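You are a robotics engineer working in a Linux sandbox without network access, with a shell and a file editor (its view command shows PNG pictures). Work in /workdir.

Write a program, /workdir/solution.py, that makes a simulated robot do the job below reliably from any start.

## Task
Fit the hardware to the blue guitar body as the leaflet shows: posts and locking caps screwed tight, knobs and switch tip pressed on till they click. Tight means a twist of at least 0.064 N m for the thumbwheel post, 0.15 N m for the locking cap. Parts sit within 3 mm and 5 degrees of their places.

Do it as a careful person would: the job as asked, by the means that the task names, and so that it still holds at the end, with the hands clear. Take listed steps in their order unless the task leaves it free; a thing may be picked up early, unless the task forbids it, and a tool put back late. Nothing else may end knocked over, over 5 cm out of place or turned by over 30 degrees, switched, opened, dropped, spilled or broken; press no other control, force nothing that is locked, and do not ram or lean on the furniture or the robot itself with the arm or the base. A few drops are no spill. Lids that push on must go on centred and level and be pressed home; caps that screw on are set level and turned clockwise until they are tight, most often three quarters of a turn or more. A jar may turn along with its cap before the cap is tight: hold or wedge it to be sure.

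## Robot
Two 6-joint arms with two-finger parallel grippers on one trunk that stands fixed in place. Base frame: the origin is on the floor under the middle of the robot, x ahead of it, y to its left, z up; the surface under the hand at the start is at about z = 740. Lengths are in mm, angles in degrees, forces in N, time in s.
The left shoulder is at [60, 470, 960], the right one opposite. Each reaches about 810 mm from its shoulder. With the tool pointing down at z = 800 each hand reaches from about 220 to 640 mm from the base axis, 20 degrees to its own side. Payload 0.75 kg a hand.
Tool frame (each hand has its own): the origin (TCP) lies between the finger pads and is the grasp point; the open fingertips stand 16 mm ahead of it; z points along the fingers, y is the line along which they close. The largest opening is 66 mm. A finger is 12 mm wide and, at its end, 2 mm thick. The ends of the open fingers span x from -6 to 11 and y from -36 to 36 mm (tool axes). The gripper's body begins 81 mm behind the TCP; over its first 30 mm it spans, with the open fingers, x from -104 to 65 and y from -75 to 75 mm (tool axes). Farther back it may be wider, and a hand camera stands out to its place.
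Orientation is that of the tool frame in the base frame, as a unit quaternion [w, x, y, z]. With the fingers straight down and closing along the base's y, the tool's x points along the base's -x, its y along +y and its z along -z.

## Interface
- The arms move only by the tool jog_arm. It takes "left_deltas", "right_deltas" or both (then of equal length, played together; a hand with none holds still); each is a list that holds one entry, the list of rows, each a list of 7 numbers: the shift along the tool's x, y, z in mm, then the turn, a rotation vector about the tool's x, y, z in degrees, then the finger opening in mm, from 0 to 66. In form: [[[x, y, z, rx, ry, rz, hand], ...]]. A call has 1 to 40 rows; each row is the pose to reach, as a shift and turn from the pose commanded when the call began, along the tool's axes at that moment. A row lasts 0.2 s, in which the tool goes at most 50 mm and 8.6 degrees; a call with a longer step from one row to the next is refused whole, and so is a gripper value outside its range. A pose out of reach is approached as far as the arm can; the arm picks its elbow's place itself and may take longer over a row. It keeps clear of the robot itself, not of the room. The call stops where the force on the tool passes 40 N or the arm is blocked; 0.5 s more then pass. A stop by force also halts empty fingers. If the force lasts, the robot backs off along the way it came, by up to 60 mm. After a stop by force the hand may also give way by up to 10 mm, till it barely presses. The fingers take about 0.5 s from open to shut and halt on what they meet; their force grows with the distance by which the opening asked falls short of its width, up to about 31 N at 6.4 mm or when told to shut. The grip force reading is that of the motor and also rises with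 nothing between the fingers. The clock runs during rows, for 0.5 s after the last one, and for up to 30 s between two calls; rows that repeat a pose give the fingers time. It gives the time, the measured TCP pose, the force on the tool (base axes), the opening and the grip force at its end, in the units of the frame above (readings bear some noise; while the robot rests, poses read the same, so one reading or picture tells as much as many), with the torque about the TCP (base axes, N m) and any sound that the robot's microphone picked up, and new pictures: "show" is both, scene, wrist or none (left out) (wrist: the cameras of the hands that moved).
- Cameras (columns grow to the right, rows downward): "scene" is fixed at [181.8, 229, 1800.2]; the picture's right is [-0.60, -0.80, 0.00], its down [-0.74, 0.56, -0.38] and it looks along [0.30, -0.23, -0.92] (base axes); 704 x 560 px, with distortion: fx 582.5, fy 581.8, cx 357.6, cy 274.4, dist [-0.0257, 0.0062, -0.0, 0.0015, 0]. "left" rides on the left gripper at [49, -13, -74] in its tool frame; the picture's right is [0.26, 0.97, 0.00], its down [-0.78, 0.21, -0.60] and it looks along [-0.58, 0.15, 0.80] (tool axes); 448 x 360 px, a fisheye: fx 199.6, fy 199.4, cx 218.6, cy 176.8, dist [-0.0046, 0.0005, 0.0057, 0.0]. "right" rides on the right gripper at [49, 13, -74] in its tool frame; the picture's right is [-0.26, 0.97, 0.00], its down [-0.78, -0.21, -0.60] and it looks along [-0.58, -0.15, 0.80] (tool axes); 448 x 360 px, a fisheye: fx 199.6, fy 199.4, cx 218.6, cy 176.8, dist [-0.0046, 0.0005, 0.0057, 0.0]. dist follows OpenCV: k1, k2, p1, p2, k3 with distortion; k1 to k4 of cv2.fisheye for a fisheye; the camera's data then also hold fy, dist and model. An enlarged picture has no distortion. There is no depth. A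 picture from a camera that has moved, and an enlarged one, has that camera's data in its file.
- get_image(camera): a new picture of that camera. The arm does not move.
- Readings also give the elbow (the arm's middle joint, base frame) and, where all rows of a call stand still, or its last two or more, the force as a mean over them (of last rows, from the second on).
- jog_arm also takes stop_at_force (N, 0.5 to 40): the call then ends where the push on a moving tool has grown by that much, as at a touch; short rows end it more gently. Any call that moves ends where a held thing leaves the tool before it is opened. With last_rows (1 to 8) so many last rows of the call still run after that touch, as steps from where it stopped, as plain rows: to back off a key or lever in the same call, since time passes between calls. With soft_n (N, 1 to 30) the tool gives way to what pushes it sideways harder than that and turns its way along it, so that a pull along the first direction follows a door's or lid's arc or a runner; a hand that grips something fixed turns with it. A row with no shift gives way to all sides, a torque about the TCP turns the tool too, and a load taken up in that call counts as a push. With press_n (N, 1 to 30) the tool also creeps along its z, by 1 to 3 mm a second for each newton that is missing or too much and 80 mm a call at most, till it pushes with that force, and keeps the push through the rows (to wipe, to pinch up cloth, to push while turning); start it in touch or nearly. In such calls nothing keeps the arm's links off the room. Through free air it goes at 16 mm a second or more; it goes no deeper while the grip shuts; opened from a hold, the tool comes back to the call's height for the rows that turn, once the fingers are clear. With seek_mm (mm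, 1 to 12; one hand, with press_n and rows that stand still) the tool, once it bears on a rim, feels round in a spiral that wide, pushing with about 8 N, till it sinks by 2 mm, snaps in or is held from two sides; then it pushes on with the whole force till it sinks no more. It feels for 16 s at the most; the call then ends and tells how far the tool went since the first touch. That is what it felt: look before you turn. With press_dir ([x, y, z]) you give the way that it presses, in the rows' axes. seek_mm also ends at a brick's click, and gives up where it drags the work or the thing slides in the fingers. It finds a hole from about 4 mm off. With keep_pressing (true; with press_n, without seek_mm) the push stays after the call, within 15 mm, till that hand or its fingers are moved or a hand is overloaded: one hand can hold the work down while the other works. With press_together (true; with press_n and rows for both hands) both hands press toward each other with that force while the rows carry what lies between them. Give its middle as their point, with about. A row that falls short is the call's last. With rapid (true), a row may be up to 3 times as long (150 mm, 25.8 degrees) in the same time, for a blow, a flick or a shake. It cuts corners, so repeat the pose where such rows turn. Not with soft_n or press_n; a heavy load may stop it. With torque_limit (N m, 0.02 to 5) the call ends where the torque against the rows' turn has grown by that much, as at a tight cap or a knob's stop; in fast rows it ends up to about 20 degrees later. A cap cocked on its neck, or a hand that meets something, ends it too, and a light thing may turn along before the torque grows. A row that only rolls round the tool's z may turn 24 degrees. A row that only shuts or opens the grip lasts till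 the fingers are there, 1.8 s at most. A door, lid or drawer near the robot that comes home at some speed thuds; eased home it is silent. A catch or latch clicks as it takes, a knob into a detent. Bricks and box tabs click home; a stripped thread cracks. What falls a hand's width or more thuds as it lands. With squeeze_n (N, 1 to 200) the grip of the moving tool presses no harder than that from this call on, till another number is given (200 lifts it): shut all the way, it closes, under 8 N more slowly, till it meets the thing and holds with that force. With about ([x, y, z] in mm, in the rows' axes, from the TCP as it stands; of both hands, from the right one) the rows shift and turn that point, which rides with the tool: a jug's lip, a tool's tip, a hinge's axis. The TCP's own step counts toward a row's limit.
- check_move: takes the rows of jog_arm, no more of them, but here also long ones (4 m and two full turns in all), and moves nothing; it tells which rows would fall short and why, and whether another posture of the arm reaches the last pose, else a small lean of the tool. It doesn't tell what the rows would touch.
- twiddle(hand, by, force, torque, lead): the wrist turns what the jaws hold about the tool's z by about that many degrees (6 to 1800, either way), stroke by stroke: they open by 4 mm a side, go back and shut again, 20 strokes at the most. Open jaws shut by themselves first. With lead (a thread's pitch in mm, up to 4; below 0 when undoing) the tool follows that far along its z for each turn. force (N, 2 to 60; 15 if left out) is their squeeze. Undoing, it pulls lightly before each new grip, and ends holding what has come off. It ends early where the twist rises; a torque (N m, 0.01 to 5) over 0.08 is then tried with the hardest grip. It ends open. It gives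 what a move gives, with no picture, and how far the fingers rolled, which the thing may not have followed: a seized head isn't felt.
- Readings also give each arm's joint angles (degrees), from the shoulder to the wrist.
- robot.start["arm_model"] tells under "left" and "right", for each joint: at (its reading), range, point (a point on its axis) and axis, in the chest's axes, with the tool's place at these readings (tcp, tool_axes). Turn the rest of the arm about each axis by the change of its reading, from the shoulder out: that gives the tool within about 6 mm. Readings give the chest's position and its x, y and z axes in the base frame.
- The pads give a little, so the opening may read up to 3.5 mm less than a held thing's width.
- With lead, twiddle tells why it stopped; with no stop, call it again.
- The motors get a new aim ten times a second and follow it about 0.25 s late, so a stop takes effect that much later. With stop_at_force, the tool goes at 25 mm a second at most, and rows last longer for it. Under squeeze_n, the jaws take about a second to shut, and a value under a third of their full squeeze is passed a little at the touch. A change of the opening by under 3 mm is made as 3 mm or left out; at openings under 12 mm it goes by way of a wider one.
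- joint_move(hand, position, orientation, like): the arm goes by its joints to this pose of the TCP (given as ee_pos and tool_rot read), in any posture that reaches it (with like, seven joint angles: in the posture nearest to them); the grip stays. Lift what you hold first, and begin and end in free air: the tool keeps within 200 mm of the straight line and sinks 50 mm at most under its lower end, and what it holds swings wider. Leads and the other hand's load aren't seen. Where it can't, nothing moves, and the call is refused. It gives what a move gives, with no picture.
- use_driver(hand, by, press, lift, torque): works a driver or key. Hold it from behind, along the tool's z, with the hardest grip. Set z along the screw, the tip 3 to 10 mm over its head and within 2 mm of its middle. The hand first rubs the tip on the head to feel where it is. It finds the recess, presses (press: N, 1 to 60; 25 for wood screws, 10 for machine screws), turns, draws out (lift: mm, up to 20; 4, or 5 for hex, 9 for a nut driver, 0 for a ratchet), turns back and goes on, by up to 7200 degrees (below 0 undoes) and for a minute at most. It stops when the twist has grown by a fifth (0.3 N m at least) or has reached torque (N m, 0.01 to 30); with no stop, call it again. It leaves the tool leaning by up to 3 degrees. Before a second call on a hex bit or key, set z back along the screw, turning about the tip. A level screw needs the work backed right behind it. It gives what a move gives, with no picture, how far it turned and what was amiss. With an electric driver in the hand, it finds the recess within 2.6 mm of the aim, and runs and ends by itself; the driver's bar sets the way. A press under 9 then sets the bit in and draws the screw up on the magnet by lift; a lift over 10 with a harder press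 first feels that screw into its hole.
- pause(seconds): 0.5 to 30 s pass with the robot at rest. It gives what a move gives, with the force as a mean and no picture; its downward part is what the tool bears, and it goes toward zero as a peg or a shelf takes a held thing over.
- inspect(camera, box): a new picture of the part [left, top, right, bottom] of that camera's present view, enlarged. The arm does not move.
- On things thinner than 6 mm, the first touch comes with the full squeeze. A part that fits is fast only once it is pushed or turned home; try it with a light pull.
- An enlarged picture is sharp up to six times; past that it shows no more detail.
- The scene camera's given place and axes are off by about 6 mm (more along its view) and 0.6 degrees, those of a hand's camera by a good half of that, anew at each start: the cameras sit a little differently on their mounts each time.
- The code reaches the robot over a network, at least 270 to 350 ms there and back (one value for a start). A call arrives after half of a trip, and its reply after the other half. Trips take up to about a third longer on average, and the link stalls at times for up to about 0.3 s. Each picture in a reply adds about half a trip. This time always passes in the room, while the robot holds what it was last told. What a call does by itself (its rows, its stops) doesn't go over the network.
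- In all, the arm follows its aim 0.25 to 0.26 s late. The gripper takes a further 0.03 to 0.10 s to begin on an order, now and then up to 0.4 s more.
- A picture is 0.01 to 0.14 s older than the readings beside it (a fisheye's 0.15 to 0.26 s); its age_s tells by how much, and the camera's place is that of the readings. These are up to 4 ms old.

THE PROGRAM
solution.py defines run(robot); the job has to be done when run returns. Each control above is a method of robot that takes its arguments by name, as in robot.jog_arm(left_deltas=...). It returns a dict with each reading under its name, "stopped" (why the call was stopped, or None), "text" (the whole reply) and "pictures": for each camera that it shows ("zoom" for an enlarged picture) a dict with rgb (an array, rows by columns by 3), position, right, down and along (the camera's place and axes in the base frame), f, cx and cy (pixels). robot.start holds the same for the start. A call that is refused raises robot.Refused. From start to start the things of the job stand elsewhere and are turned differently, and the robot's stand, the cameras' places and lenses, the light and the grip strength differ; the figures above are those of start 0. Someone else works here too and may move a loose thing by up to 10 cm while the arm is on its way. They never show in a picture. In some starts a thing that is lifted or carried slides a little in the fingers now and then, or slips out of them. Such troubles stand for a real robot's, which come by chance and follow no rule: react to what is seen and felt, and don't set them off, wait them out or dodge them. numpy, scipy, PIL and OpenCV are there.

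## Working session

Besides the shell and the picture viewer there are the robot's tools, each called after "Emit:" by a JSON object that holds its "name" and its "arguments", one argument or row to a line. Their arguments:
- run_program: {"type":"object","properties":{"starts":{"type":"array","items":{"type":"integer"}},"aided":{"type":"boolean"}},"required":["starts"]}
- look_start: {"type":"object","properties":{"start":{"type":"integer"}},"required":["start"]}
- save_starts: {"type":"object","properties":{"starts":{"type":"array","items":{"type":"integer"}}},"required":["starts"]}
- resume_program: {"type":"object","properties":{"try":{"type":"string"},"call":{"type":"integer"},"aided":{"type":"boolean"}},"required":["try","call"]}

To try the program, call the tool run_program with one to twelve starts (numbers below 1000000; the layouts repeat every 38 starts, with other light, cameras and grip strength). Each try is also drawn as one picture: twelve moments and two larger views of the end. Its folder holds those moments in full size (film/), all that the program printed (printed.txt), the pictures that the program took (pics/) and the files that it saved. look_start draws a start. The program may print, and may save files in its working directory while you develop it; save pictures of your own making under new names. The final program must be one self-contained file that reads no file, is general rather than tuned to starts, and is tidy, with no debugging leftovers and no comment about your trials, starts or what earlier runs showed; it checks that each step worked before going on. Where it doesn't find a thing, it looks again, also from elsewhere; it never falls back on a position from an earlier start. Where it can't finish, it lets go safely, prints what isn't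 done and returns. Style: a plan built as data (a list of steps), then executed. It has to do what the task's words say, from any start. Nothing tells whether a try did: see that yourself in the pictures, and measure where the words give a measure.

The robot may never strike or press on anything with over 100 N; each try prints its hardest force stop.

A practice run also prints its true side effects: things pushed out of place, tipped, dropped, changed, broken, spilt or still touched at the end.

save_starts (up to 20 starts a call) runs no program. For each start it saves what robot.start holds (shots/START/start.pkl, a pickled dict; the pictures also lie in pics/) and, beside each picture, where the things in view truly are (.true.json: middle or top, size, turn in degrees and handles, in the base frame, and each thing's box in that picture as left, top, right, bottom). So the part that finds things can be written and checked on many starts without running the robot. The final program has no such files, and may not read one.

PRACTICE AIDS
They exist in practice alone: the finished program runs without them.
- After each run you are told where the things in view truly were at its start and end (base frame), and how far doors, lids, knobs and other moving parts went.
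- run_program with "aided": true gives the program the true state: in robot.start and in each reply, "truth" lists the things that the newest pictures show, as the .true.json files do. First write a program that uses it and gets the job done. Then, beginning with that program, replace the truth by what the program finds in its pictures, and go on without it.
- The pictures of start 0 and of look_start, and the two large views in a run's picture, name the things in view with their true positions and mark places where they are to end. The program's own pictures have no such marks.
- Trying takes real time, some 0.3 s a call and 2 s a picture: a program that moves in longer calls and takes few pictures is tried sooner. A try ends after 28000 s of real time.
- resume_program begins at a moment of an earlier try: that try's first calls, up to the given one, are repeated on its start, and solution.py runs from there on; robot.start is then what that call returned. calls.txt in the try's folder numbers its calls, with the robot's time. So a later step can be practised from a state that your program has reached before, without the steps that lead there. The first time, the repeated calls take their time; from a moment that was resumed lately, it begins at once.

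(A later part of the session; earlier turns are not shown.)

View /workdir/pics/a.png

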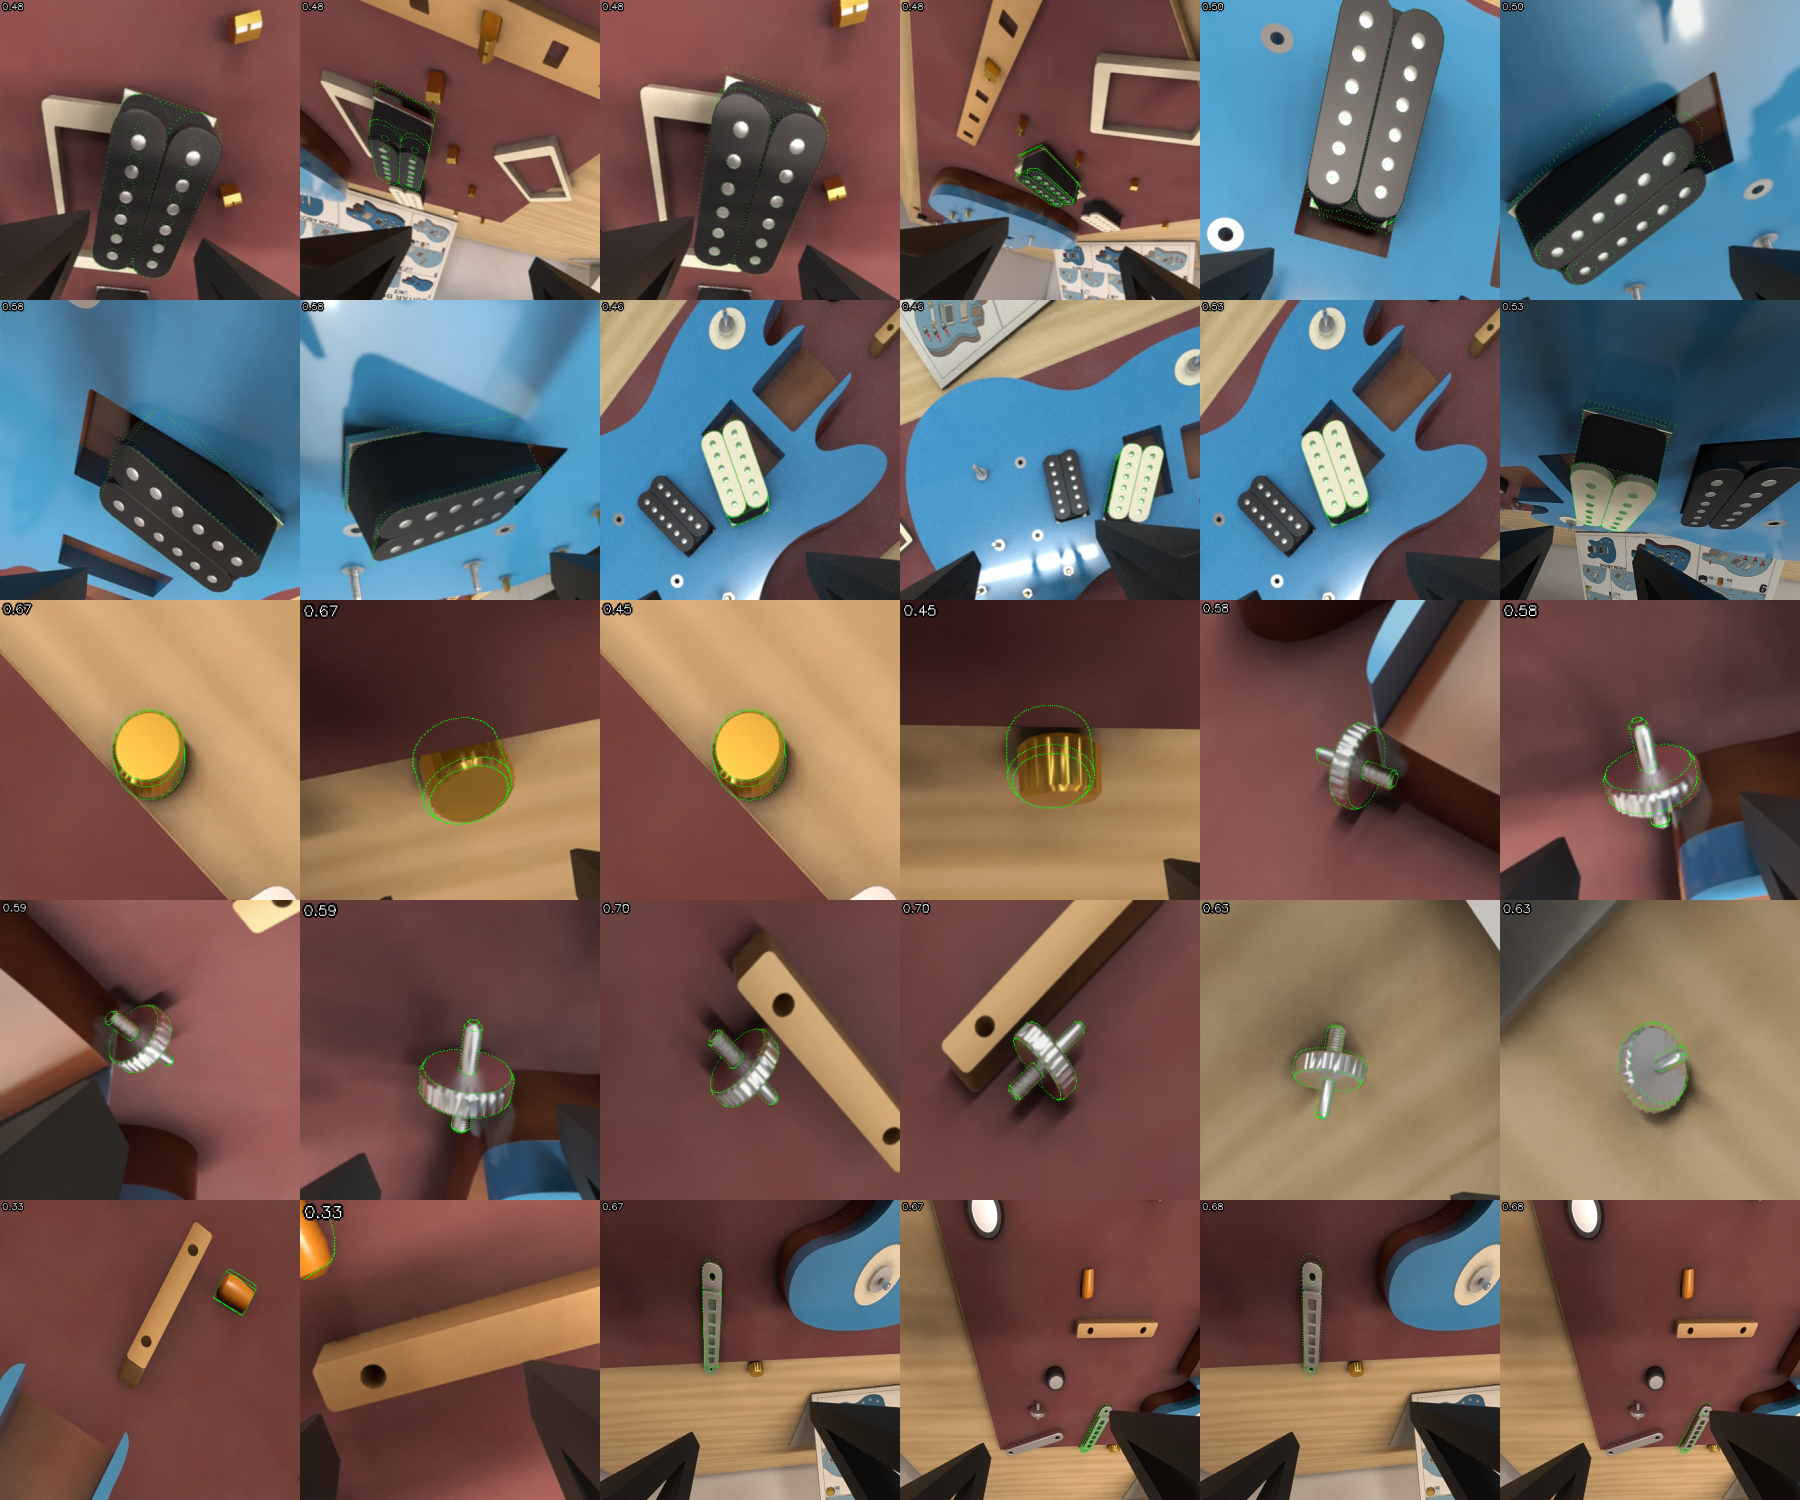

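```bash
cd /workdir && wc -l s/*.py && cat s/a_geometry.py s/b_shapes.py
```

```text
    97 s/a_geometry.py
    93 s/b_shapes.py
   135 s/c_catalogue.py
   139 s/d_view.py
   121 s/e_bench.py
   274 s/e_find.py
   126 s/f_kinematics.py
   256 s/g_hand.py
    78 s/h_bench.py
   198 s/i_plan.py
   177 s/j_look.py
   454 s/k_work.py
  2148 total
"""Fits the hardware to the guitar body.

All poses are 4 x 4 matrices in the guitar's frame: the origin is the middle of the
bridge pickup's cavity on the body's top, z points up and the neck lies toward -y.
Lengths are in mm, angles in degrees.
"""
import contextlib
import functools
import itertools
from collections import namedtuple

import cv2
import numpy as np
from scipy.optimize import least_squares
from scipy.spatial import ConvexHull
from scipy.spatial.transform import Rotation


class Trouble(Exception):
    """A step did not work out."""


# ------------------------------------------------------------------ geometry

X, Y, Z = np.eye(3)
norm = np.linalg.norm


def unit(v):
    return np.asarray(v, float) / (norm(v, axis=-1, keepdims=True) + 1e-12)


def turn(vector):
    """The rotation matrix of a rotation vector."""
    return cv2.Rodrigues(np.radians(np.asarray(vector, float)))[0]


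def turn_of(matrix):
    """The rotation vector of a rotation or pose matrix."""
    return Rotation.from_matrix(matrix[:3, :3]).as_rotvec(degrees=True)


def pose(place=(0, 0, 0), rotation=np.eye(3)):
    matrix = np.eye(4)
    matrix[:3, :3], matrix[:3, 3] = rotation, place
    return matrix


def inverse(matrix):
    return pose(-matrix[:3, :3].T @ matrix[:3, 3], matrix[:3, :3].T)


def apply(matrix, points):
    return np.asarray(points, float) @ matrix[:3, :3].T + matrix[:3, 3]


def moved(matrix, change):
    """A pose shifted by change[:3] and turned about its own origin by change[3:]."""
    return pose(matrix[:3, 3] + change[:3], turn(change[3:]) @ matrix[:3, :3])


def moved_about(matrix, point, change):
    """A pose turned about a point by change[3:], and shifted by change[:3]."""
    return moved(pose(point), change) @ pose(-point) @ matrix


def change_to(goal, matrix):
    """The change that moves a pose to the goal."""
    return np.r_[goal[:3, 3] - matrix[:3, 3], turn_of(goal[:3, :3] @ matrix[:3, :3].T)]


def raised(matrix, height):
    return pose(Z * height) @ matrix


def spread_about(pivot, place, deviations):
    """The covariance of a pose that may shift along, and turn about, the axes of a pivot."""
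    lever = np.kron(np.eye(2), pivot[:3, :3])
    lever[:3, 3:] = np.radians(np.cross(pivot[:3, :3].T, place[:3, 3] - pivot[:3, 3])).T
    return lever @ np.diag(np.square(deviations)) @ lever.T


def ball(point, radius):
    return point + radius * np.vstack([np.eye(3), -np.eye(3)])


def ramp(values, start, end):
    return np.clip((values - start) / (end - start), 0, 1)


def angle_between(a, b):
    return np.degrees(np.arccos(np.clip(unit(a) @ unit(b), -1, 1)))


def bearing(vector):
    return np.degrees(np.arctan2(vector[1], vector[0]))


# -------------------------------------------------------------------- shapes

def circle(radius, z, at=(0, 0), sides=32):
    angles = np.arange(sides) * 2 * np.pi / sides
    return np.c_[at[0] + radius * np.cos(angles), at[1] + radius * np.sin(angles), np.full(sides, float(z))]


def oblong(half_x, half_y, z, at=(0, 0), radius=0.0):
    """The outline of a level rectangle with rounded corners."""
    arc = np.radians(np.linspace(0, 90, 6 if radius else 1))
    points = [(sx * (half_x - radius) + radius * np.cos(a + k * np.pi / 2),
               sy * (half_y - radius) + radius * np.sin(a + k * np.pi / 2))
              for k, (sx, sy) in enumerate(((1, 1), (-1, 1), (-1, -1), (1, -1))) for a in arc]
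    return np.c_[np.add(points, at), np.full(len(points), float(z))]


def lathe(*profile, at=(0, 0), sides=32):
    """A round solid, from pairs of radius and height."""
    return np.vstack([circle(radius, z, at, sides) for radius, z in profile])


def block(half_x, half_y, bottom, top, at=(0, 0), radius=0.0):
    return np.vstack([oblong(half_x, half_y, z, at, radius) for z in (bottom, top)])


class Shape:
    """Convex solids, and closed outlines that face the way their points wind."""

    def __init__(self, solids, outlines=(), spacing=1.0):
        self.solids, self.outlines, self.planes, edges = [], outlines, [], []
        for points in solids:
            hull = ConvexHull(points)
            self.solids.append(points[hull.vertices])
            self.planes.append(np.unique(hull.equations.round(5) + 0.0, axis=0))
            normals = hull.equations[:, :3]
            for face, (corners, neighbours) in enumerate(zip(hull.simplices, hull.neighbors)):
                edges += [(*points[np.delete(corners, k)], normals[face], normals[other])
                          for k, other in enumerate(neighbours)
                          if other > face and normals[face] @ normals[other] < 0.99999]
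        for points in outlines:
            following = np.roll(points, -1, axis=0)
            facing = unit(np.cross(points, following).sum(axis=0))
            edges += [(a, b, facing, facing) for a, b in zip(points, following)]
        samples = []
        for a, b, left, right in edges:
            count = int(norm(b - a) / spacing + 0.999)
            samples += [(a + (b - a) * (k + 0.5) / count, (b - a) / count, left, right) for k in range(count)]
        self.points, self.steps, self.left, self.right = np.array(samples).transpose(1, 0, 2)
        self.sharp = (self.left * self.right).sum(axis=1) < np.cos(np.radians(35))
        self.sharp |= (self.left == self.right).all(axis=1)
        self.radius = norm(self.points, axis=1).max()

    def hides(self, points, eye, margin=-0.15):
        """Which of the points the solids, grown by the margin, hide from the eye."""
        hidden = np.zeros(len(points), bool)
        for planes in self.planes:
            outside = points @ planes[:, :3].T + planes[:, 3] - margin
            rate = (eye - points) @ planes[:, :3].T
            crossing = -outside / np.where(abs(rate) < 1e-9, 1e-9, rate)
            enter = np.where(rate < 0, crossing, 0).max(axis=1)
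            leave = np.where(rate >= 0, crossing, 1).min(axis=1)
            hidden |= np.maximum(enter, 0) < np.minimum(leave, 1)
        return hidden

    def cast(self, eye, rays):
        """For each ray from the eye, the solid that it meets first (-1 for none) and the normal there."""
        nearest, solids, normals = np.full(len(rays), np.inf), np.full(len(rays), -1), np.zeros_like(rays)
        for number, planes in enumerate(self.planes):
            rate = planes[:, :3] @ rays.T + 1e-12
            crossing = -(planes[:, :3] @ eye + planes[:, 3])[:, None] / rate
            entries, leave = np.where(rate < 0, crossing, 0), np.where(rate < 0, np.inf, crossing).min(axis=0)
            hit = np.flatnonzero(entries.max(axis=0) < np.minimum(leave, nearest))
            nearest[hit], solids[hit] = entries[:, hit].max(axis=0), number
            normals[hit] = planes[entries[:, hit].argmax(axis=0), :3]
        return solids, normals

    def visible_edges(self, eye):
        """The edge samples seen from the eye, and whether each lies on a silhouette."""
        sight = eye - self.points
        left, right = (sight * self.left).sum(axis=1) > 0, (sight * self.right).sum(axis=1) > 0
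        seen = np.flatnonzero((left != right) | (self.sharp & left & right))
        if len(self.planes) > 1 or self.sharp.all():
            seen = seen[~self.hides(self.points[seen], eye)]
        return seen, (left != right)[seen]



def joined(*groups, spacing=1.0):
    """One shape made of copies of others. Each group is a shape, a height and its places."""
    copies = [(shape, (*at, z)) for shape, z, places in groups for at in places]
    return Shape([solid + shift for shape, shift in copies for solid in shape.solids],
                 [outline + shift for shape, shift in copies for outline in shape.outlines], spacing)
```

```bash
cd /workdir && cat s/c_catalogue.py
```

```text
# ----------------------------------------------------------------- catalogue

OUTLINE = np.array([
    (98.7, 177.8), (89.1, 183.2), (74.9, 189.2), (63.2, 192.7), (50.5, 195.3), (39.2, 196.8), (22.7, 197.6),
    (6.3, 197.1), (-4.2, 196.2), (-26.3, 192.0), (-66.3, 180.8), (-97.8, 173.1), (-105.5, 170.5), (-113.7, 166.3),
    (-121.0, 160.9), (-127.0, 154.7), (-133.2, 145.9), (-138.6, 133.8), (-142.1, 121.3), (-144.7, 109.4),
    (-146.6, 90.9), (-146.0, 73.8), (-144.9, 65.8), (-142.0, 51.5), (-136.0, 33.6), (-126.9, 16.0), (-112.5, -3.2),
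    (-105.5, -14.8), (-99.8, -27.6), (-96.3, -40.2), (-95.3, -47.5), (-94.9, -56.9), (-96.1, -69.3), (-99.5, -81.8),
    (-108.5, -105.4), (-110.2, -113.8), (-111.6, -124.9), (-111.4, -137.4), (-109.4, -148.8), (-105.6, -157.3),
    (-100.6, -161.8), (-96.7, -163.1), (-91.1, -163.2), (-86.4, -162.0), (-81.3, -159.7), (-76.7, -156.2),
    (-72.5, -152.2), (-63.5, -138.5), (-59.0, -133.2), (-53.9, -130.4), (-48.6, -130.8), (-45.7, -132.5),
    (-41.6, -136.2), (-39.2, -139.7), (-36.8, -144.4), (-34.2, -155.7), (-33.8, -170.5), (-33.1, -177.7),
    (-31.1, -183.6), (-27.8, -189.7), (-26.7, -183.3), (-27.1, -129.0), (-26.2, -125.4), (-24.2, -124.4),
    (-21.5, -124.2), (24.0, -124.2), (26.5, -125.5), (27.6, -128.0), (27.5, -180.8), (27.2, -185.8), (30.4, -186.8),
    (32.0, -184.6), (34.4, -179.9), (36.5, -164.8), (37.6, -161.1), (40.5, -158.4), (43.9, -158.1), (47.1, -159.3),
    (50.4, -160.9), (55.5, -166.9), (57.4, -170.8), (59.9, -177.1), (64.2, -195.8), (67.6, -201.7), (72.0, -206.2),
    (75.6, -207.9), (79.2, -208.9), (84.0, -209.0), (89.4, -208.0), (93.8, -206.0), (96.9, -203.8), (99.9, -200.7),
    (103.4, -196.5), (108.3, -184.2), (111.7, -169.1), (113.5, -151.7), (113.6, -133.3), (112.2, -116.4),
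    (109.1, -98.9), (105.7, -86.9), (99.5, -69.7), (97.0, -60.1), (95.6, -48.7), (95.9, -37.9), (99.3, -24.5),
    (104.4, -12.7), (113.5, 2.2), (127.2, 20.8), (133.2, 32.2), (136.9, 41.0), (141.0, 53.4), (143.8, 65.3),
    (145.5, 77.7), (146.0, 92.3), (144.6, 106.5), (142.1, 118.7), (138.4, 130.7), (133.4, 142.4), (127.1, 152.7),
    (117.8, 163.4), (107.6, 172.0),])
MAT, TABLE, WALL = -44.0, -53.0, -630
CAVITIES = [(0, 0), (0, -88)]
BUSHINGS = [(43, 44), (-43, 44)]
STUDS = [(43, 92), (-43, 92)]
POTS = [(-92, 18), (-108, 72), (-92, 128)]
SWITCH = (78, -144)
POCKETS = (np.arange(6) - 2.5) * 10.5

BODY = Shape([], [np.c_[OUTLINE, np.zeros(len(OUTLINE))]] + [oblong(35.5, 19.5, 0, at) for at in CAVITIES], 4)
BODY_BLOCK = Shape([block(150, 200, MAT, -0.5)], spacing=100)
NECK_POCKET = block(28, 33, MAT, -16, (0, -157))
MAT_BOARD = block(169, 429, TABLE, MAT, (0, -4))
RACKS = [block(9, 84, MAT, -39.6, (-125, 321)), block(6, 40, MAT, -30, (-14.8, -283.6)),
         lathe((1.5, MAT), (1.5, -35.5), at=(-134.5, -257), sides=8)]
BUSHING = Shape([], [circle(6.5, 0.15), circle(2.7, 0.15)], 0.7)
STUD = Shape([lathe((7, 0), (7, 2)), lathe((2.8, 2), (2.8, 21.8), (2.2, 22.6))])
POT = Shape([lathe((2.9, 2.8), (2.9, 14.6), (2.2, 15.4))], spacing=0.7)
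LEVER = Shape([lathe((16, 0), (16, 0.8)), lathe((6.9, 0.8), (6.9, 4.3)), lathe((1.7, 4.3), (1.7, 15))])
CAVITY = Shape([], [oblong(35.5, 19.5, 0)], 2)
LANDMARKS = joined((BODY, 0, [(0, 0)]), (BUSHING, 0, BUSHINGS), (STUD, 0, STUDS), (POT, 0, POTS), (LEVER, 0, [SWITCH]),
                   spacing=3)


GOLD, LIGHT, DARK, CHROME, PART = range(5)      # colour classes; PART is any of them

# A way to pinch a part: the closing axis, the width, the faces' half length and heights,
# how far along that axis their middle lies, and how much it is to be avoided.
Grip = namedtuple('Grip', 'axis width half low high offset toll', defaults=[0, 0])


class Kind:
    """A sort of part. Its origin is the middle of its underside, and x runs along it.

    paint: its colour, or pairs of a colour and a coarse convex piece.
    rests: the turns from upright in which it may be set down; odd_rests: others in which it may be found.
    """

    def __init__(self, name, solids, paint, rests, grips, outlines=(), odd_rests=()):
        self.name, self.grips = name, [Grip(*grip) for grip in grips]
        self.colours, self.pieces = zip(*paint) if isinstance(paint, list) else ((paint,) * len(solids), solids)
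        self.corners = np.vstack(self.pieces)
        self.middle = Z * self.corners[:, 2].max() / 2
        self.radius = norm(self.corners - self.middle, axis=1).max()
        self.round, self.large = self.grips[0].half == 0, self.radius > 30
        self.shape = Shape(solids, outlines, max(self.radius / 20, 0.5))
        self.screen = Shape(self.pieces, spacing=100)
        self.steady_rests = [turn(rest) for rest in rests]
        self.rests = self.steady_rests + [turn(rest) for rest in odd_rests]

    def resting(self, rest, heading, at, level):
        """Its pose when it lies on a level with its middle over a point."""
        rotation = turn(Z * heading) @ rest
        return pose(np.r_[at[:2] - (rotation @ self.middle)[:2], level - (self.corners @ rotation[2]).min()], rotation)

    def headings(self, rest, step):
        """The headings, a step apart, at which it looks different."""
        standing = abs(rest[2, 2]) > 0.99
        return [0] if standing and self.round else np.arange(0, 180 if standing else 360, step)

    def turns(self):
        """Turns spread evenly over all the ways in which it may lie or lean."""
        rests = [turn(Y * tilt) @ turn(Z * side) for tilt in np.arange(0, 181, 22.5)
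                 for sides in [1 if self.round else max(round(6 * np.sin(np.radians(tilt))) // 2 * 2, 1)]
                 for side in np.arange(sides) * 180 / sides]
        return [turn(Z * heading) @ rest for rest in rests for heading in self.headings(rest, 10 if self.large else 20)]

    def resembles(self, other):
        return 0.5 < other.radius / self.radius < 2


def pickup(name, colour):
    bobbins = [block(35, 9.45, 23.3, 26.1, (0, y), 9.44) for y in (9.45, -9.45)]
    poles = [circle(2.35, 26.9, ((k - 2.5) * 10.1, y), 12) for k in range(6) for y in (9.45, -9.45)]
    body = block(34.2, 18.9, 0.9, 23.3, radius=7)
    return Kind(name, [block(35, 19, 0, 0.9), body, *bobbins],
                [(DARK, block(34.2, 18.9, 0, 23.3, radius=7)), (colour, block(35, 18.9, 23.3, 26.1, radius=9.4))],
                [0 * Y], [(Y, 38, 25, 14, 26), (Z, 26.5, 12, -6, 6, 13.3, 3)], poles)


RING_BARS = [block(4.7, 23.5, 0, 7, (x, 0)) for x in (40.3, -40.3)] + [block(45, 2, 0, 7, (0, y)) for y in (21.5, -21.5)]
WHEEL = lathe((10.25, 9.8), (10.9, 10.8), (10.9, 14.9), (10.25, 15.9))
STEMS = [lathe((1.73, 0), (2.37, 0.8), (2.37, 9.8), sides=20), lathe((2, 15.9), (2, 25.9), (1.13, 27.05), sides=20)]

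BLACK_PICKUP, CREAM_PICKUP = pickup('black pickup', DARK), pickup('cream pickup', LIGHT)
RING = Kind('pickup ring', [block(45, 23.5, 0, 7, radius=3)], [(LIGHT, bar) for bar in RING_BARS],
            [0 * Y], [(Y, 47, 40, 0, 7), (X, 9.4, 15, 0, 7, 40.3, 1)], [oblong(35.6, 19.55, 7)])
POST = Kind('thumbwheel post', [WHEEL] + STEMS * 3,         # the stems count threefold: they tell its ends apart
            [(CHROME, lathe((radius, low), (radius, high), sides=sides))
             for radius, low, high, sides in ((2.3, 0, 9.8, 8), (11, 10.1, 15.6, 20), (2, 15.9, 27, 8))],
            [90 * Y, 47 * Y], [(Y, 22, 0, 10, 15.6), (Y, 4, 0, 19, 26, 0, 5), (Z, 6.1, 4, 5, 10.5, 12.85, 3)],
            odd_rests=[131 * Y])
BRIDGE = Kind('bridge', [block(51, 7.9, 0, 5.7, radius=6.9), block(34.5, 8, 5.7, 11.8, radius=1)], CHROME,
              [0 * Y], [(Y, 16, 33, 0, 12), (Z, 11.8, 8, -6, 6, 5.9, 3)],
              [oblong(4.25, 3.4, 11.8, (x, 0)) for x in POCKETS] + [circle(2.5, 5.7, (x, 0), 16) for x in (43, -43)])
SADDLE = Kind('saddle', [np.vstack([block(3.95, 3.2, 0, 11.3), oblong(3.85, 0.65, 13.9)])], GOLD,
              [0 * Y, 90 * X, 90 * Y], [(Y, 6.4, 4, 3, 11.3), (X, 8, 3, 3, 12), (Z, 13.9, 1, -4, 4, 6.95, 3)])
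TAILPIECE = Kind('tailpiece', [block(53, 8.8, 0, 12.8, radius=7.9)], CHROME,
                 [0 * Y], [(Y, 17.6, 42, 0, 12), (Z, 12.8, 8, -6, 6, 6.4, 3)],
                 [circle(3.9, 12.8, (x, 0), 16) for x in (43, -43)])
CAP = Kind('locking cap', [lathe((10.1, 0), (10.1, 10.6), (9, 11.9))], [(GOLD, lathe((10.1, 0), (10.1, 11.9), sides=20))],
           [0 * Y, 90 * Y], [(Y, 20, 0, 0, 10.5), (Z, 11.9, 6, -6, 6, 5.95, 3)],
           [circle(3.3, 0, sides=16)[::-1]], odd_rests=[180 * Y])
KNOB = Kind('knob', [lathe((12.4, 0), (11.9, 15.5), (10.5, 17))],
            [(DARK, lathe((12.4, 0), (11.7, 16.8), sides=20)), (CHROME, lathe((8.1, 16.8), (8.1, 17), sides=12))],
            [0 * Y, 88 * Y], [(Y, 24.4, 0, 0, 15), (Z, 17, 7, -7, 7, 8.5, 3)],
            [circle(8.1, 17.05), circle(4.2, 0, sides=16)[::-1]], odd_rests=[180 * Y])
TIP = Kind('switch tip', [lathe((4.1, 0), (5.05, 13.3), (4.1, 17.9))],
           [(GOLD, lathe((4.1, 0), (5.05, 13.3), (4.1, 17.9), sides=12))],
           [86 * Y, 0 * Y], [(Y, 10, 0, 5, 15), (Z, 17.9, 3, -3, 3, 8.95, 3)],
           [circle(2.75, 0, sides=16)[::-1]], odd_rests=[180 * Y])
KINDS = [BLACK_PICKUP, CREAM_PICKUP, RING, POST, BRIDGE, SADDLE, TAILPIECE, CAP, KNOB, TIP]
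```

```bash
cd /workdir && cat s/d_view.py s/e_bench.py
```

```text
# -------------------------------------------------------------------- vision

Fit = namedtuple('Fit', 'pose score information seen')
Edges = namedtuple('Edges', 'points pixels normals slopes weights outward')


def shrunk(picture, factor):
    """An enlarged picture at a coarser scale."""
    size = 4 * round(len(picture['rgb']) * min(factor, 1) / 4)
    factor = size / len(picture['rgb'])
    return {**picture, 'rgb': cv2.resize(picture['rgb'], (size, size), interpolation=cv2.INTER_AREA), 'f': picture['f'] * factor,
            'cx': (picture['cx'] + 0.5) * factor - 0.5, 'cy': (picture['cy'] + 0.5) * factor - 0.5}


class View:
    """A picture, the pose of its camera, and the shapes that stand in the way."""

    def __init__(self, picture, camera, screens=(), tint=0.0):
        self.rgb, self.camera, self.screens, self.tint = picture['rgb'], camera, list(screens), tint
        self.focal = np.array([picture['f'], picture.get('fy', picture['f'])])
        self.centre = np.array([picture['cx'], picture['cy']])
        self.fisheye = picture.get('model') == 'fisheye'
        self.bend = np.r_[picture['dist'][::-1], 1] if self.fisheye else None
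        self.size = np.array(self.rgb.shape[1::-1])
        self.use(self.rgb)

    def use(self, image):
        """Take the edges from this image."""
        image = cv2.GaussianBlur(np.atleast_3d(image).astype(np.float32), (0, 0), 0.8)
        self.slope = [cv2.Sobel(image, cv2.CV_32F, *axis, scale=1 / 8) for axis in ((1, 0), (0, 1))]
        self.grain = 1.5 + 3 * np.median(norm(np.dstack(self.slope), axis=2))

    @property
    def eye(self):
        return self.camera[:3, 3]

    def project(self, points):
        local = apply(inverse(self.camera), points)
        side, ahead = local[..., :2], local[..., 2:]
        if self.fisheye:
            angle = np.arctan2(norm(side, axis=-1, keepdims=True), ahead)
            return unit(side) * angle * np.polyval(self.bend, angle ** 2) * self.focal + self.centre
        return side / np.maximum(ahead, 1e-3) * self.focal + self.centre

    def rays(self, pixels):
        side = (np.asarray(pixels, float) - self.centre) / self.focal
        ahead = np.ones_like(side[..., :1])
        if self.fisheye:
            angle = spread = norm(side, axis=-1, keepdims=True)
            for _ in range(4):
                angle = spread / np.polyval(self.bend, angle ** 2)
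            side, ahead = unit(side) * np.sin(angle), np.cos(angle)
        return unit(np.concatenate([side, ahead], axis=-1)) @ self.camera[:3, :3].T

    def on_level(self, pixels, z):
        rays = self.rays(pixels)
        return self.eye + rays * (z - self.eye[2]) / np.minimum(rays[..., 2:], -1e-3)

    def sample(self, image, points):
        """The values of an image of this view at the points."""
        columns, rows = np.clip(self.project(points) + 0.5, 0, self.size - 1).astype(int).T
        return image[rows, columns]

    def shows(self, points, border=3):
        """Which of the points lie in the picture with nothing in front of them."""
        pixels = self.project(points)
        shown = ((pixels > border) & (pixels < self.size - 1 - border)).all(axis=1)
        if self.fisheye:
            shown &= norm(pixels - self.centre, axis=1) < 1.05 * self.focal[0]
        for shape, place, margin in self.screens:
            back = inverse(place)
            shown[shown] = ~shape.hides(apply(back, points[shown]), apply(back, self.eye), margin)
        return shown

    def edges_of(self, shape, place):
        """Where the shape's edges would lie in the picture, and how they move with it."""
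        seen, silhouette = shape.visible_edges(apply(inverse(place), self.eye))
        points = apply(place, shape.points[seen])
        shown = self.shows(points)
        seen, points = seen[shown], points[shown]
        pixels, *shifted = self.project(points + 0.01 * np.eye(4, 3, -1)[:, None])
        rates = np.stack(shifted - pixels, axis=-1) / 0.01
        steps = np.einsum('nij,nj->ni', rates, shape.steps[seen] @ place[:3, :3].T)
        normals = unit(steps[:, ::-1] * [1, -1])
        slopes = np.einsum('ni,nij->nj', normals, rates)
        outward = np.sign((slopes * ((shape.left + shape.right)[seen] @ place[:3, :3].T)).sum(axis=1))
        return Edges(points, pixels, normals, slopes, np.minimum(norm(steps, axis=1) / 4, 1),
                     outward * silhouette[shown])

    def edges_near(self, edges, reach):
        """The offsets and strengths of the picture's edges across each expected one."""
        offsets = np.arange(-np.ceil(reach) - 1, np.ceil(reach) + 2)
        where = (edges.pixels[:, None] + offsets[:, None] * edges.normals[:, None]).astype(np.float32)
        dx, dy = (np.atleast_3d(cv2.remap(slope, where, None, cv2.INTER_LINEAR)) for slope in self.slope)
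        nx, ny = edges.normals.T[:, :, None, None]
        across, along = norm(dx * nx + dy * ny, axis=2), norm(dx * ny - dy * nx, axis=2)
        before, here, after = across[:, :-2], across[:, 1:-1], across[:, 2:]
        peak = (here > before) & (here >= after)
        clean = (np.maximum(here - along[:, 1:-1], 0) / self.grain) ** 2
        shift = 0.5 * (before - after) / np.minimum(before - 2 * here + after, -1e-6)
        return offsets[1:-1] + shift * peak, peak * clean / (1 + clean)


def fit(views, shape, start, spread, reach, expected=None):
    """The pose near the start at which the shape's edges match the pictures best.

    spread: the standard deviations (or covariance) of the pose about the expected one.
    reach: how many pixels off the edges may be at the start.
    """
    expected = start if expected is None else expected
    prior = np.diag([*np.ones(6), 1 / 0.4, shape.radius / 0.3]) ** 2     # also unknown: the blur's width, the exact size
    prior[:6, :6] = np.linalg.inv(np.diag(np.square(spread)) if np.ndim(spread) == 1 else spread)
    place, looks = start, np.zeros(2)
    while True:
        reach = max(reach, 3)
        sampled = [(view, view.edges_of(shape, place)) for view in views]
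        sampled = [(edges, *view.edges_near(edges, reach)) for view, edges in sampled if len(edges.points)]
        if not sampled:
            return Fit(place, 0.0, np.zeros((6, 6)), 0.0)
        edges = Edges(*map(np.concatenate, zip(*[sample[0] for sample in sampled])))
        offsets, strengths = (np.vstack([sample[k] for sample in sampled]) for k in (1, 2))
        rates = np.c_[edges.slopes, np.radians(np.cross(edges.points - place[:3, 3], edges.slopes)), edges.outward,
                      ((edges.points - apply(place, shape.points.mean(axis=0))) * edges.slopes).sum(axis=1)]
        pull = prior @ np.r_[change_to(expected, place), 0, 0]
        change = np.r_[np.zeros(6), looks]
        for width in np.geomspace(reach / 2.2, reach / 4.5, 5):
            match = strengths * np.exp(-0.5 * ((offsets - (rates @ change)[:, None]) / width) ** 2)
            share = match / (match.sum(axis=1, keepdims=True) + 0.15) * edges.weights[:, None] / width ** 2
            information = rates.T @ (rates * share.sum(axis=1, keepdims=True))
            change = np.linalg.solve(information + prior, rates.T @ (share * offsets).sum(axis=1) + pull)
        place, looks = moved(place, change[:6]), change[6:]
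        if reach == 3:
            break
        reach /= 1.7
    match = strengths * np.exp(-0.5 * (offsets - (rates @ change)[:, None]) ** 2)
    information = information[:6, :6] - information[:6, 6:] @ np.linalg.solve((information + prior)[6:, 6:], information[6:, :6])
    return Fit(place, np.average(match.max(axis=1), weights=edges.weights), information, edges.weights.sum())



# --------------------------------------------------------------------- bench

class Relief:
    """Heights over the bench, on a grid of millimetres."""

    CORNER, SIZE = np.array([-380, -640]), (860, 1260)

    def __init__(self, heights):
        self.heights = np.array(np.broadcast_to(heights, self.SIZE), np.float32)

    def add(self, points, top=None, convex=True):
        """Raise the cells under a solid to its top."""
        cells = np.round(points[:, 1::-1] - self.CORNER[::-1]).astype(np.int32)
        low, high = np.maximum(cells.min(axis=0), 0), np.maximum(cells.max(axis=0) + 1, 0)
        patch = self.heights[low[1]:high[1], low[0]:high[0]]
        if patch.size:
            mask = np.zeros(patch.shape, np.uint8)
            cv2.fillPoly(mask, [(cv2.convexHull(cells) if convex else cells) - low], 1)
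            np.maximum(patch, points[:, 2].max() if top is None else top, out=patch, where=mask > 0)

    def at(self, points):
        cells = (np.asarray(points)[..., :2] - self.CORNER + 0.5).astype(np.intp)
        return self.heights[cells[..., 0].clip(0, self.SIZE[0] - 1), cells[..., 1].clip(0, self.SIZE[1] - 1)]

    def widened(self, margin):
        return Relief(cv2.dilate(self.heights, cv2.getStructuringElement(cv2.MORPH_ELLIPSE, (2 * margin + 1,) * 2)))


GROUND = Relief(TABLE)
for solid in [MAT_BOARD, NECK_POCKET] + RACKS:
    GROUND.add(solid)
GROUND.add(OUTLINE, 0, convex=False)
GROUND_CORE = Relief(-Relief(-GROUND.heights).widened(3).heights)
BODY_AREA = Relief(np.where(GROUND.heights > -20, 0, TABLE)).widened(3)
BODY_FACE = Relief(np.where(GROUND.heights == 0, 0, 1))
for at in CAVITIES:
    BODY_FACE.add(oblong(35.5, 19.5, 1, at))
BODY_FACE = BODY_FACE.widened(3)
SCATTER = 1.5 * np.array([X, -X, Y, -Y])
TABLE_TOP = oblong(275, 560, TABLE, (55, -10))
LEAFLET = np.array([(x, y, TABLE + z) for x, z in ((0, 0), (145, 260), (170, 0)) for y in (-212, 212)])
LEAFLET_SHAPE = Shape([LEAFLET], spacing=100)
FITTINGS = ([lathe((7, 0), (7, 2), at=at, sides=12) for at in BUSHINGS + STUDS + POTS]
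            + [lathe((3, 0), (3, 22.6), at=at, sides=8) for at in STUDS]
            + [lathe((3, 0), (3, 15.4), at=at, sides=8) for at in POTS]
            + [lathe((16, 0), (16, 1), at=SWITCH), lathe((7, 0), (7, 4), at=SWITCH), lathe((2, 0), (2, 15), at=SWITCH)])


def colour_classes(rgb, tint):
    """How far each pixel belongs to each colour class. The mat and the table share one tint."""
    red, green, blue = cv2.split(cv2.GaussianBlur(rgb.astype(np.float32), (0, 0), 0.8) + 10)
    cool = np.log(blue / red) - tint - 0.1 * ramp(red, 160, 265)
    grey = ramp(cool, 0.08, 0.24) * ramp(np.log(blue / red), 0.45, 0.25)
    yellow = ramp(cool, -0.05, -0.2) * ramp(np.log(blue / green), -0.35, -0.6) * ramp(red, 55, 80)
    pale = ramp(np.log(green * green / red / blue), 0.25, 0.33) * ramp(green, 120, 150) * ramp(blue / red, 1.2, 1)
    glare = 0.7 * ramp(green, 225, 245) * ramp(blue, 185, 205)
    gold = np.maximum.reduce([ramp(cool, -0.25, -0.45) * ramp(red, 55, 80), yellow, pale, glare])
    dark = np.maximum(grey * ramp(green, 160, 125), ramp(np.maximum(red, blue), 60, 45))
    classes = [gold, grey * ramp(green, 115, 150), dark, grey * ramp(green, 35, 80), np.maximum(gold, grey)]
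    return np.dstack(classes).astype(np.float32)


def tint_of(views):
    """The ratio of blue to red in which a camera shows the mat."""
    points = np.mgrid[-160:160:8, -420:420:8, MAT:MAT + 1].reshape(3, -1).T
    points = points[GROUND.widened(30).at(points) == MAT]
    colours = np.vstack([view.sample(view.rgb, points[view.shows(points)]) for view in views]) + 10.0
    return np.median(np.log(colours[:, 2] / colours[:, 0]))


def best_match(scores, spots, weights, headings):
    """The pose at which a pattern of weighted spots collects most from scores(points) on the table."""
    step, half = 3, 250
    cells = np.mgrid[-half:half, -half:half].transpose(1, 2, 0) * step
    image = scores(cells).astype(np.float32)
    reach = int(norm(spots, axis=1).max() / step) + 1
    results = []
    for heading in headings:
        pattern = np.zeros((2 * reach + 1,) * 2, np.float32)
        np.add.at(pattern, tuple((np.round(spots @ turn(Z * heading)[:2, :2].T / step).astype(int) + reach).T), weights)
        _, score, _, (column, row) = cv2.minMaxLoc(cv2.filter2D(image, -1, pattern, borderType=cv2.BORDER_CONSTANT))
        results.append((score / abs(weights).sum(), heading, *cells[row, column]))
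    score, heading, x, y = max(results)
    return pose((x, y, 0), turn(Z * heading)), score


def find_body(view):
    """The rough pose of the blue body in a picture, and how well it matches."""
    def scores(cells):
        points = np.c_[cells.reshape(-1, 2), np.zeros(cells.size // 2)]
        colours = view.sample(view.rgb, points)
        return ((2 * blueness(colours) - 1) * (colours.max(axis=1) > 70) * view.shows(points)).reshape(cells.shape[:2])
    spots = np.mgrid[-150:150:3, -210:210:3].reshape(2, -1).T
    spots = spots[GROUND.at(spots) == 0]
    return best_match(scores, spots, np.ones(len(spots)), range(-12, 13, 4))


def blueness(rgb):
    rgb = rgb.astype(np.float32)
    return np.clip((rgb[..., 2] - rgb[..., 0] - 8) / (rgb[..., 2] + 20) * 5, 0, 1)


def find_leaflet(views):
    """The leaflet's pose: where the bare table ends behind the mat."""
    def scores(cells):
        points = np.c_[cells.reshape(-1, 2), np.full(cells.size // 2, TABLE)]
        behind = np.flatnonzero((points[:, 0] > 172) & (points[:, 0] < 420) & (abs(points[:, 1]) < 420))
        bare, paper = np.zeros((2, len(points)))
        for view in views:
            shown = behind[view.shows(points[behind]) & (GROUND.at(view.on_level(view.project(points[behind]), 0)) < 0)]
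            red, green, blue = view.sample(view.rgb, points[shown]).T + 10.0
            cool = np.log(blue / red) - view.tint
            bare[shown] += (abs(cool - 0.05) < 0.15) & (green > 100)
            paper[shown] += (cool > 0.25) & (green > 100)
        return np.where(bare > 0.3 * paper, -1, np.sign(paper)).reshape(cells.shape[:2])
    spots = np.mgrid[-18:60:3, -234:235:3].reshape(2, -1).T
    inside = (spots[:, 0] >= 0) & (abs(spots[:, 1]) <= 210)
    rim = (spots[:, 0] < 18) | (abs(spots[:, 1]) > 186)
    return best_match(scores, spots[rim], np.where(inside, 1.0, -1.0)[rim], np.arange(-21, 22, 1.5))
```

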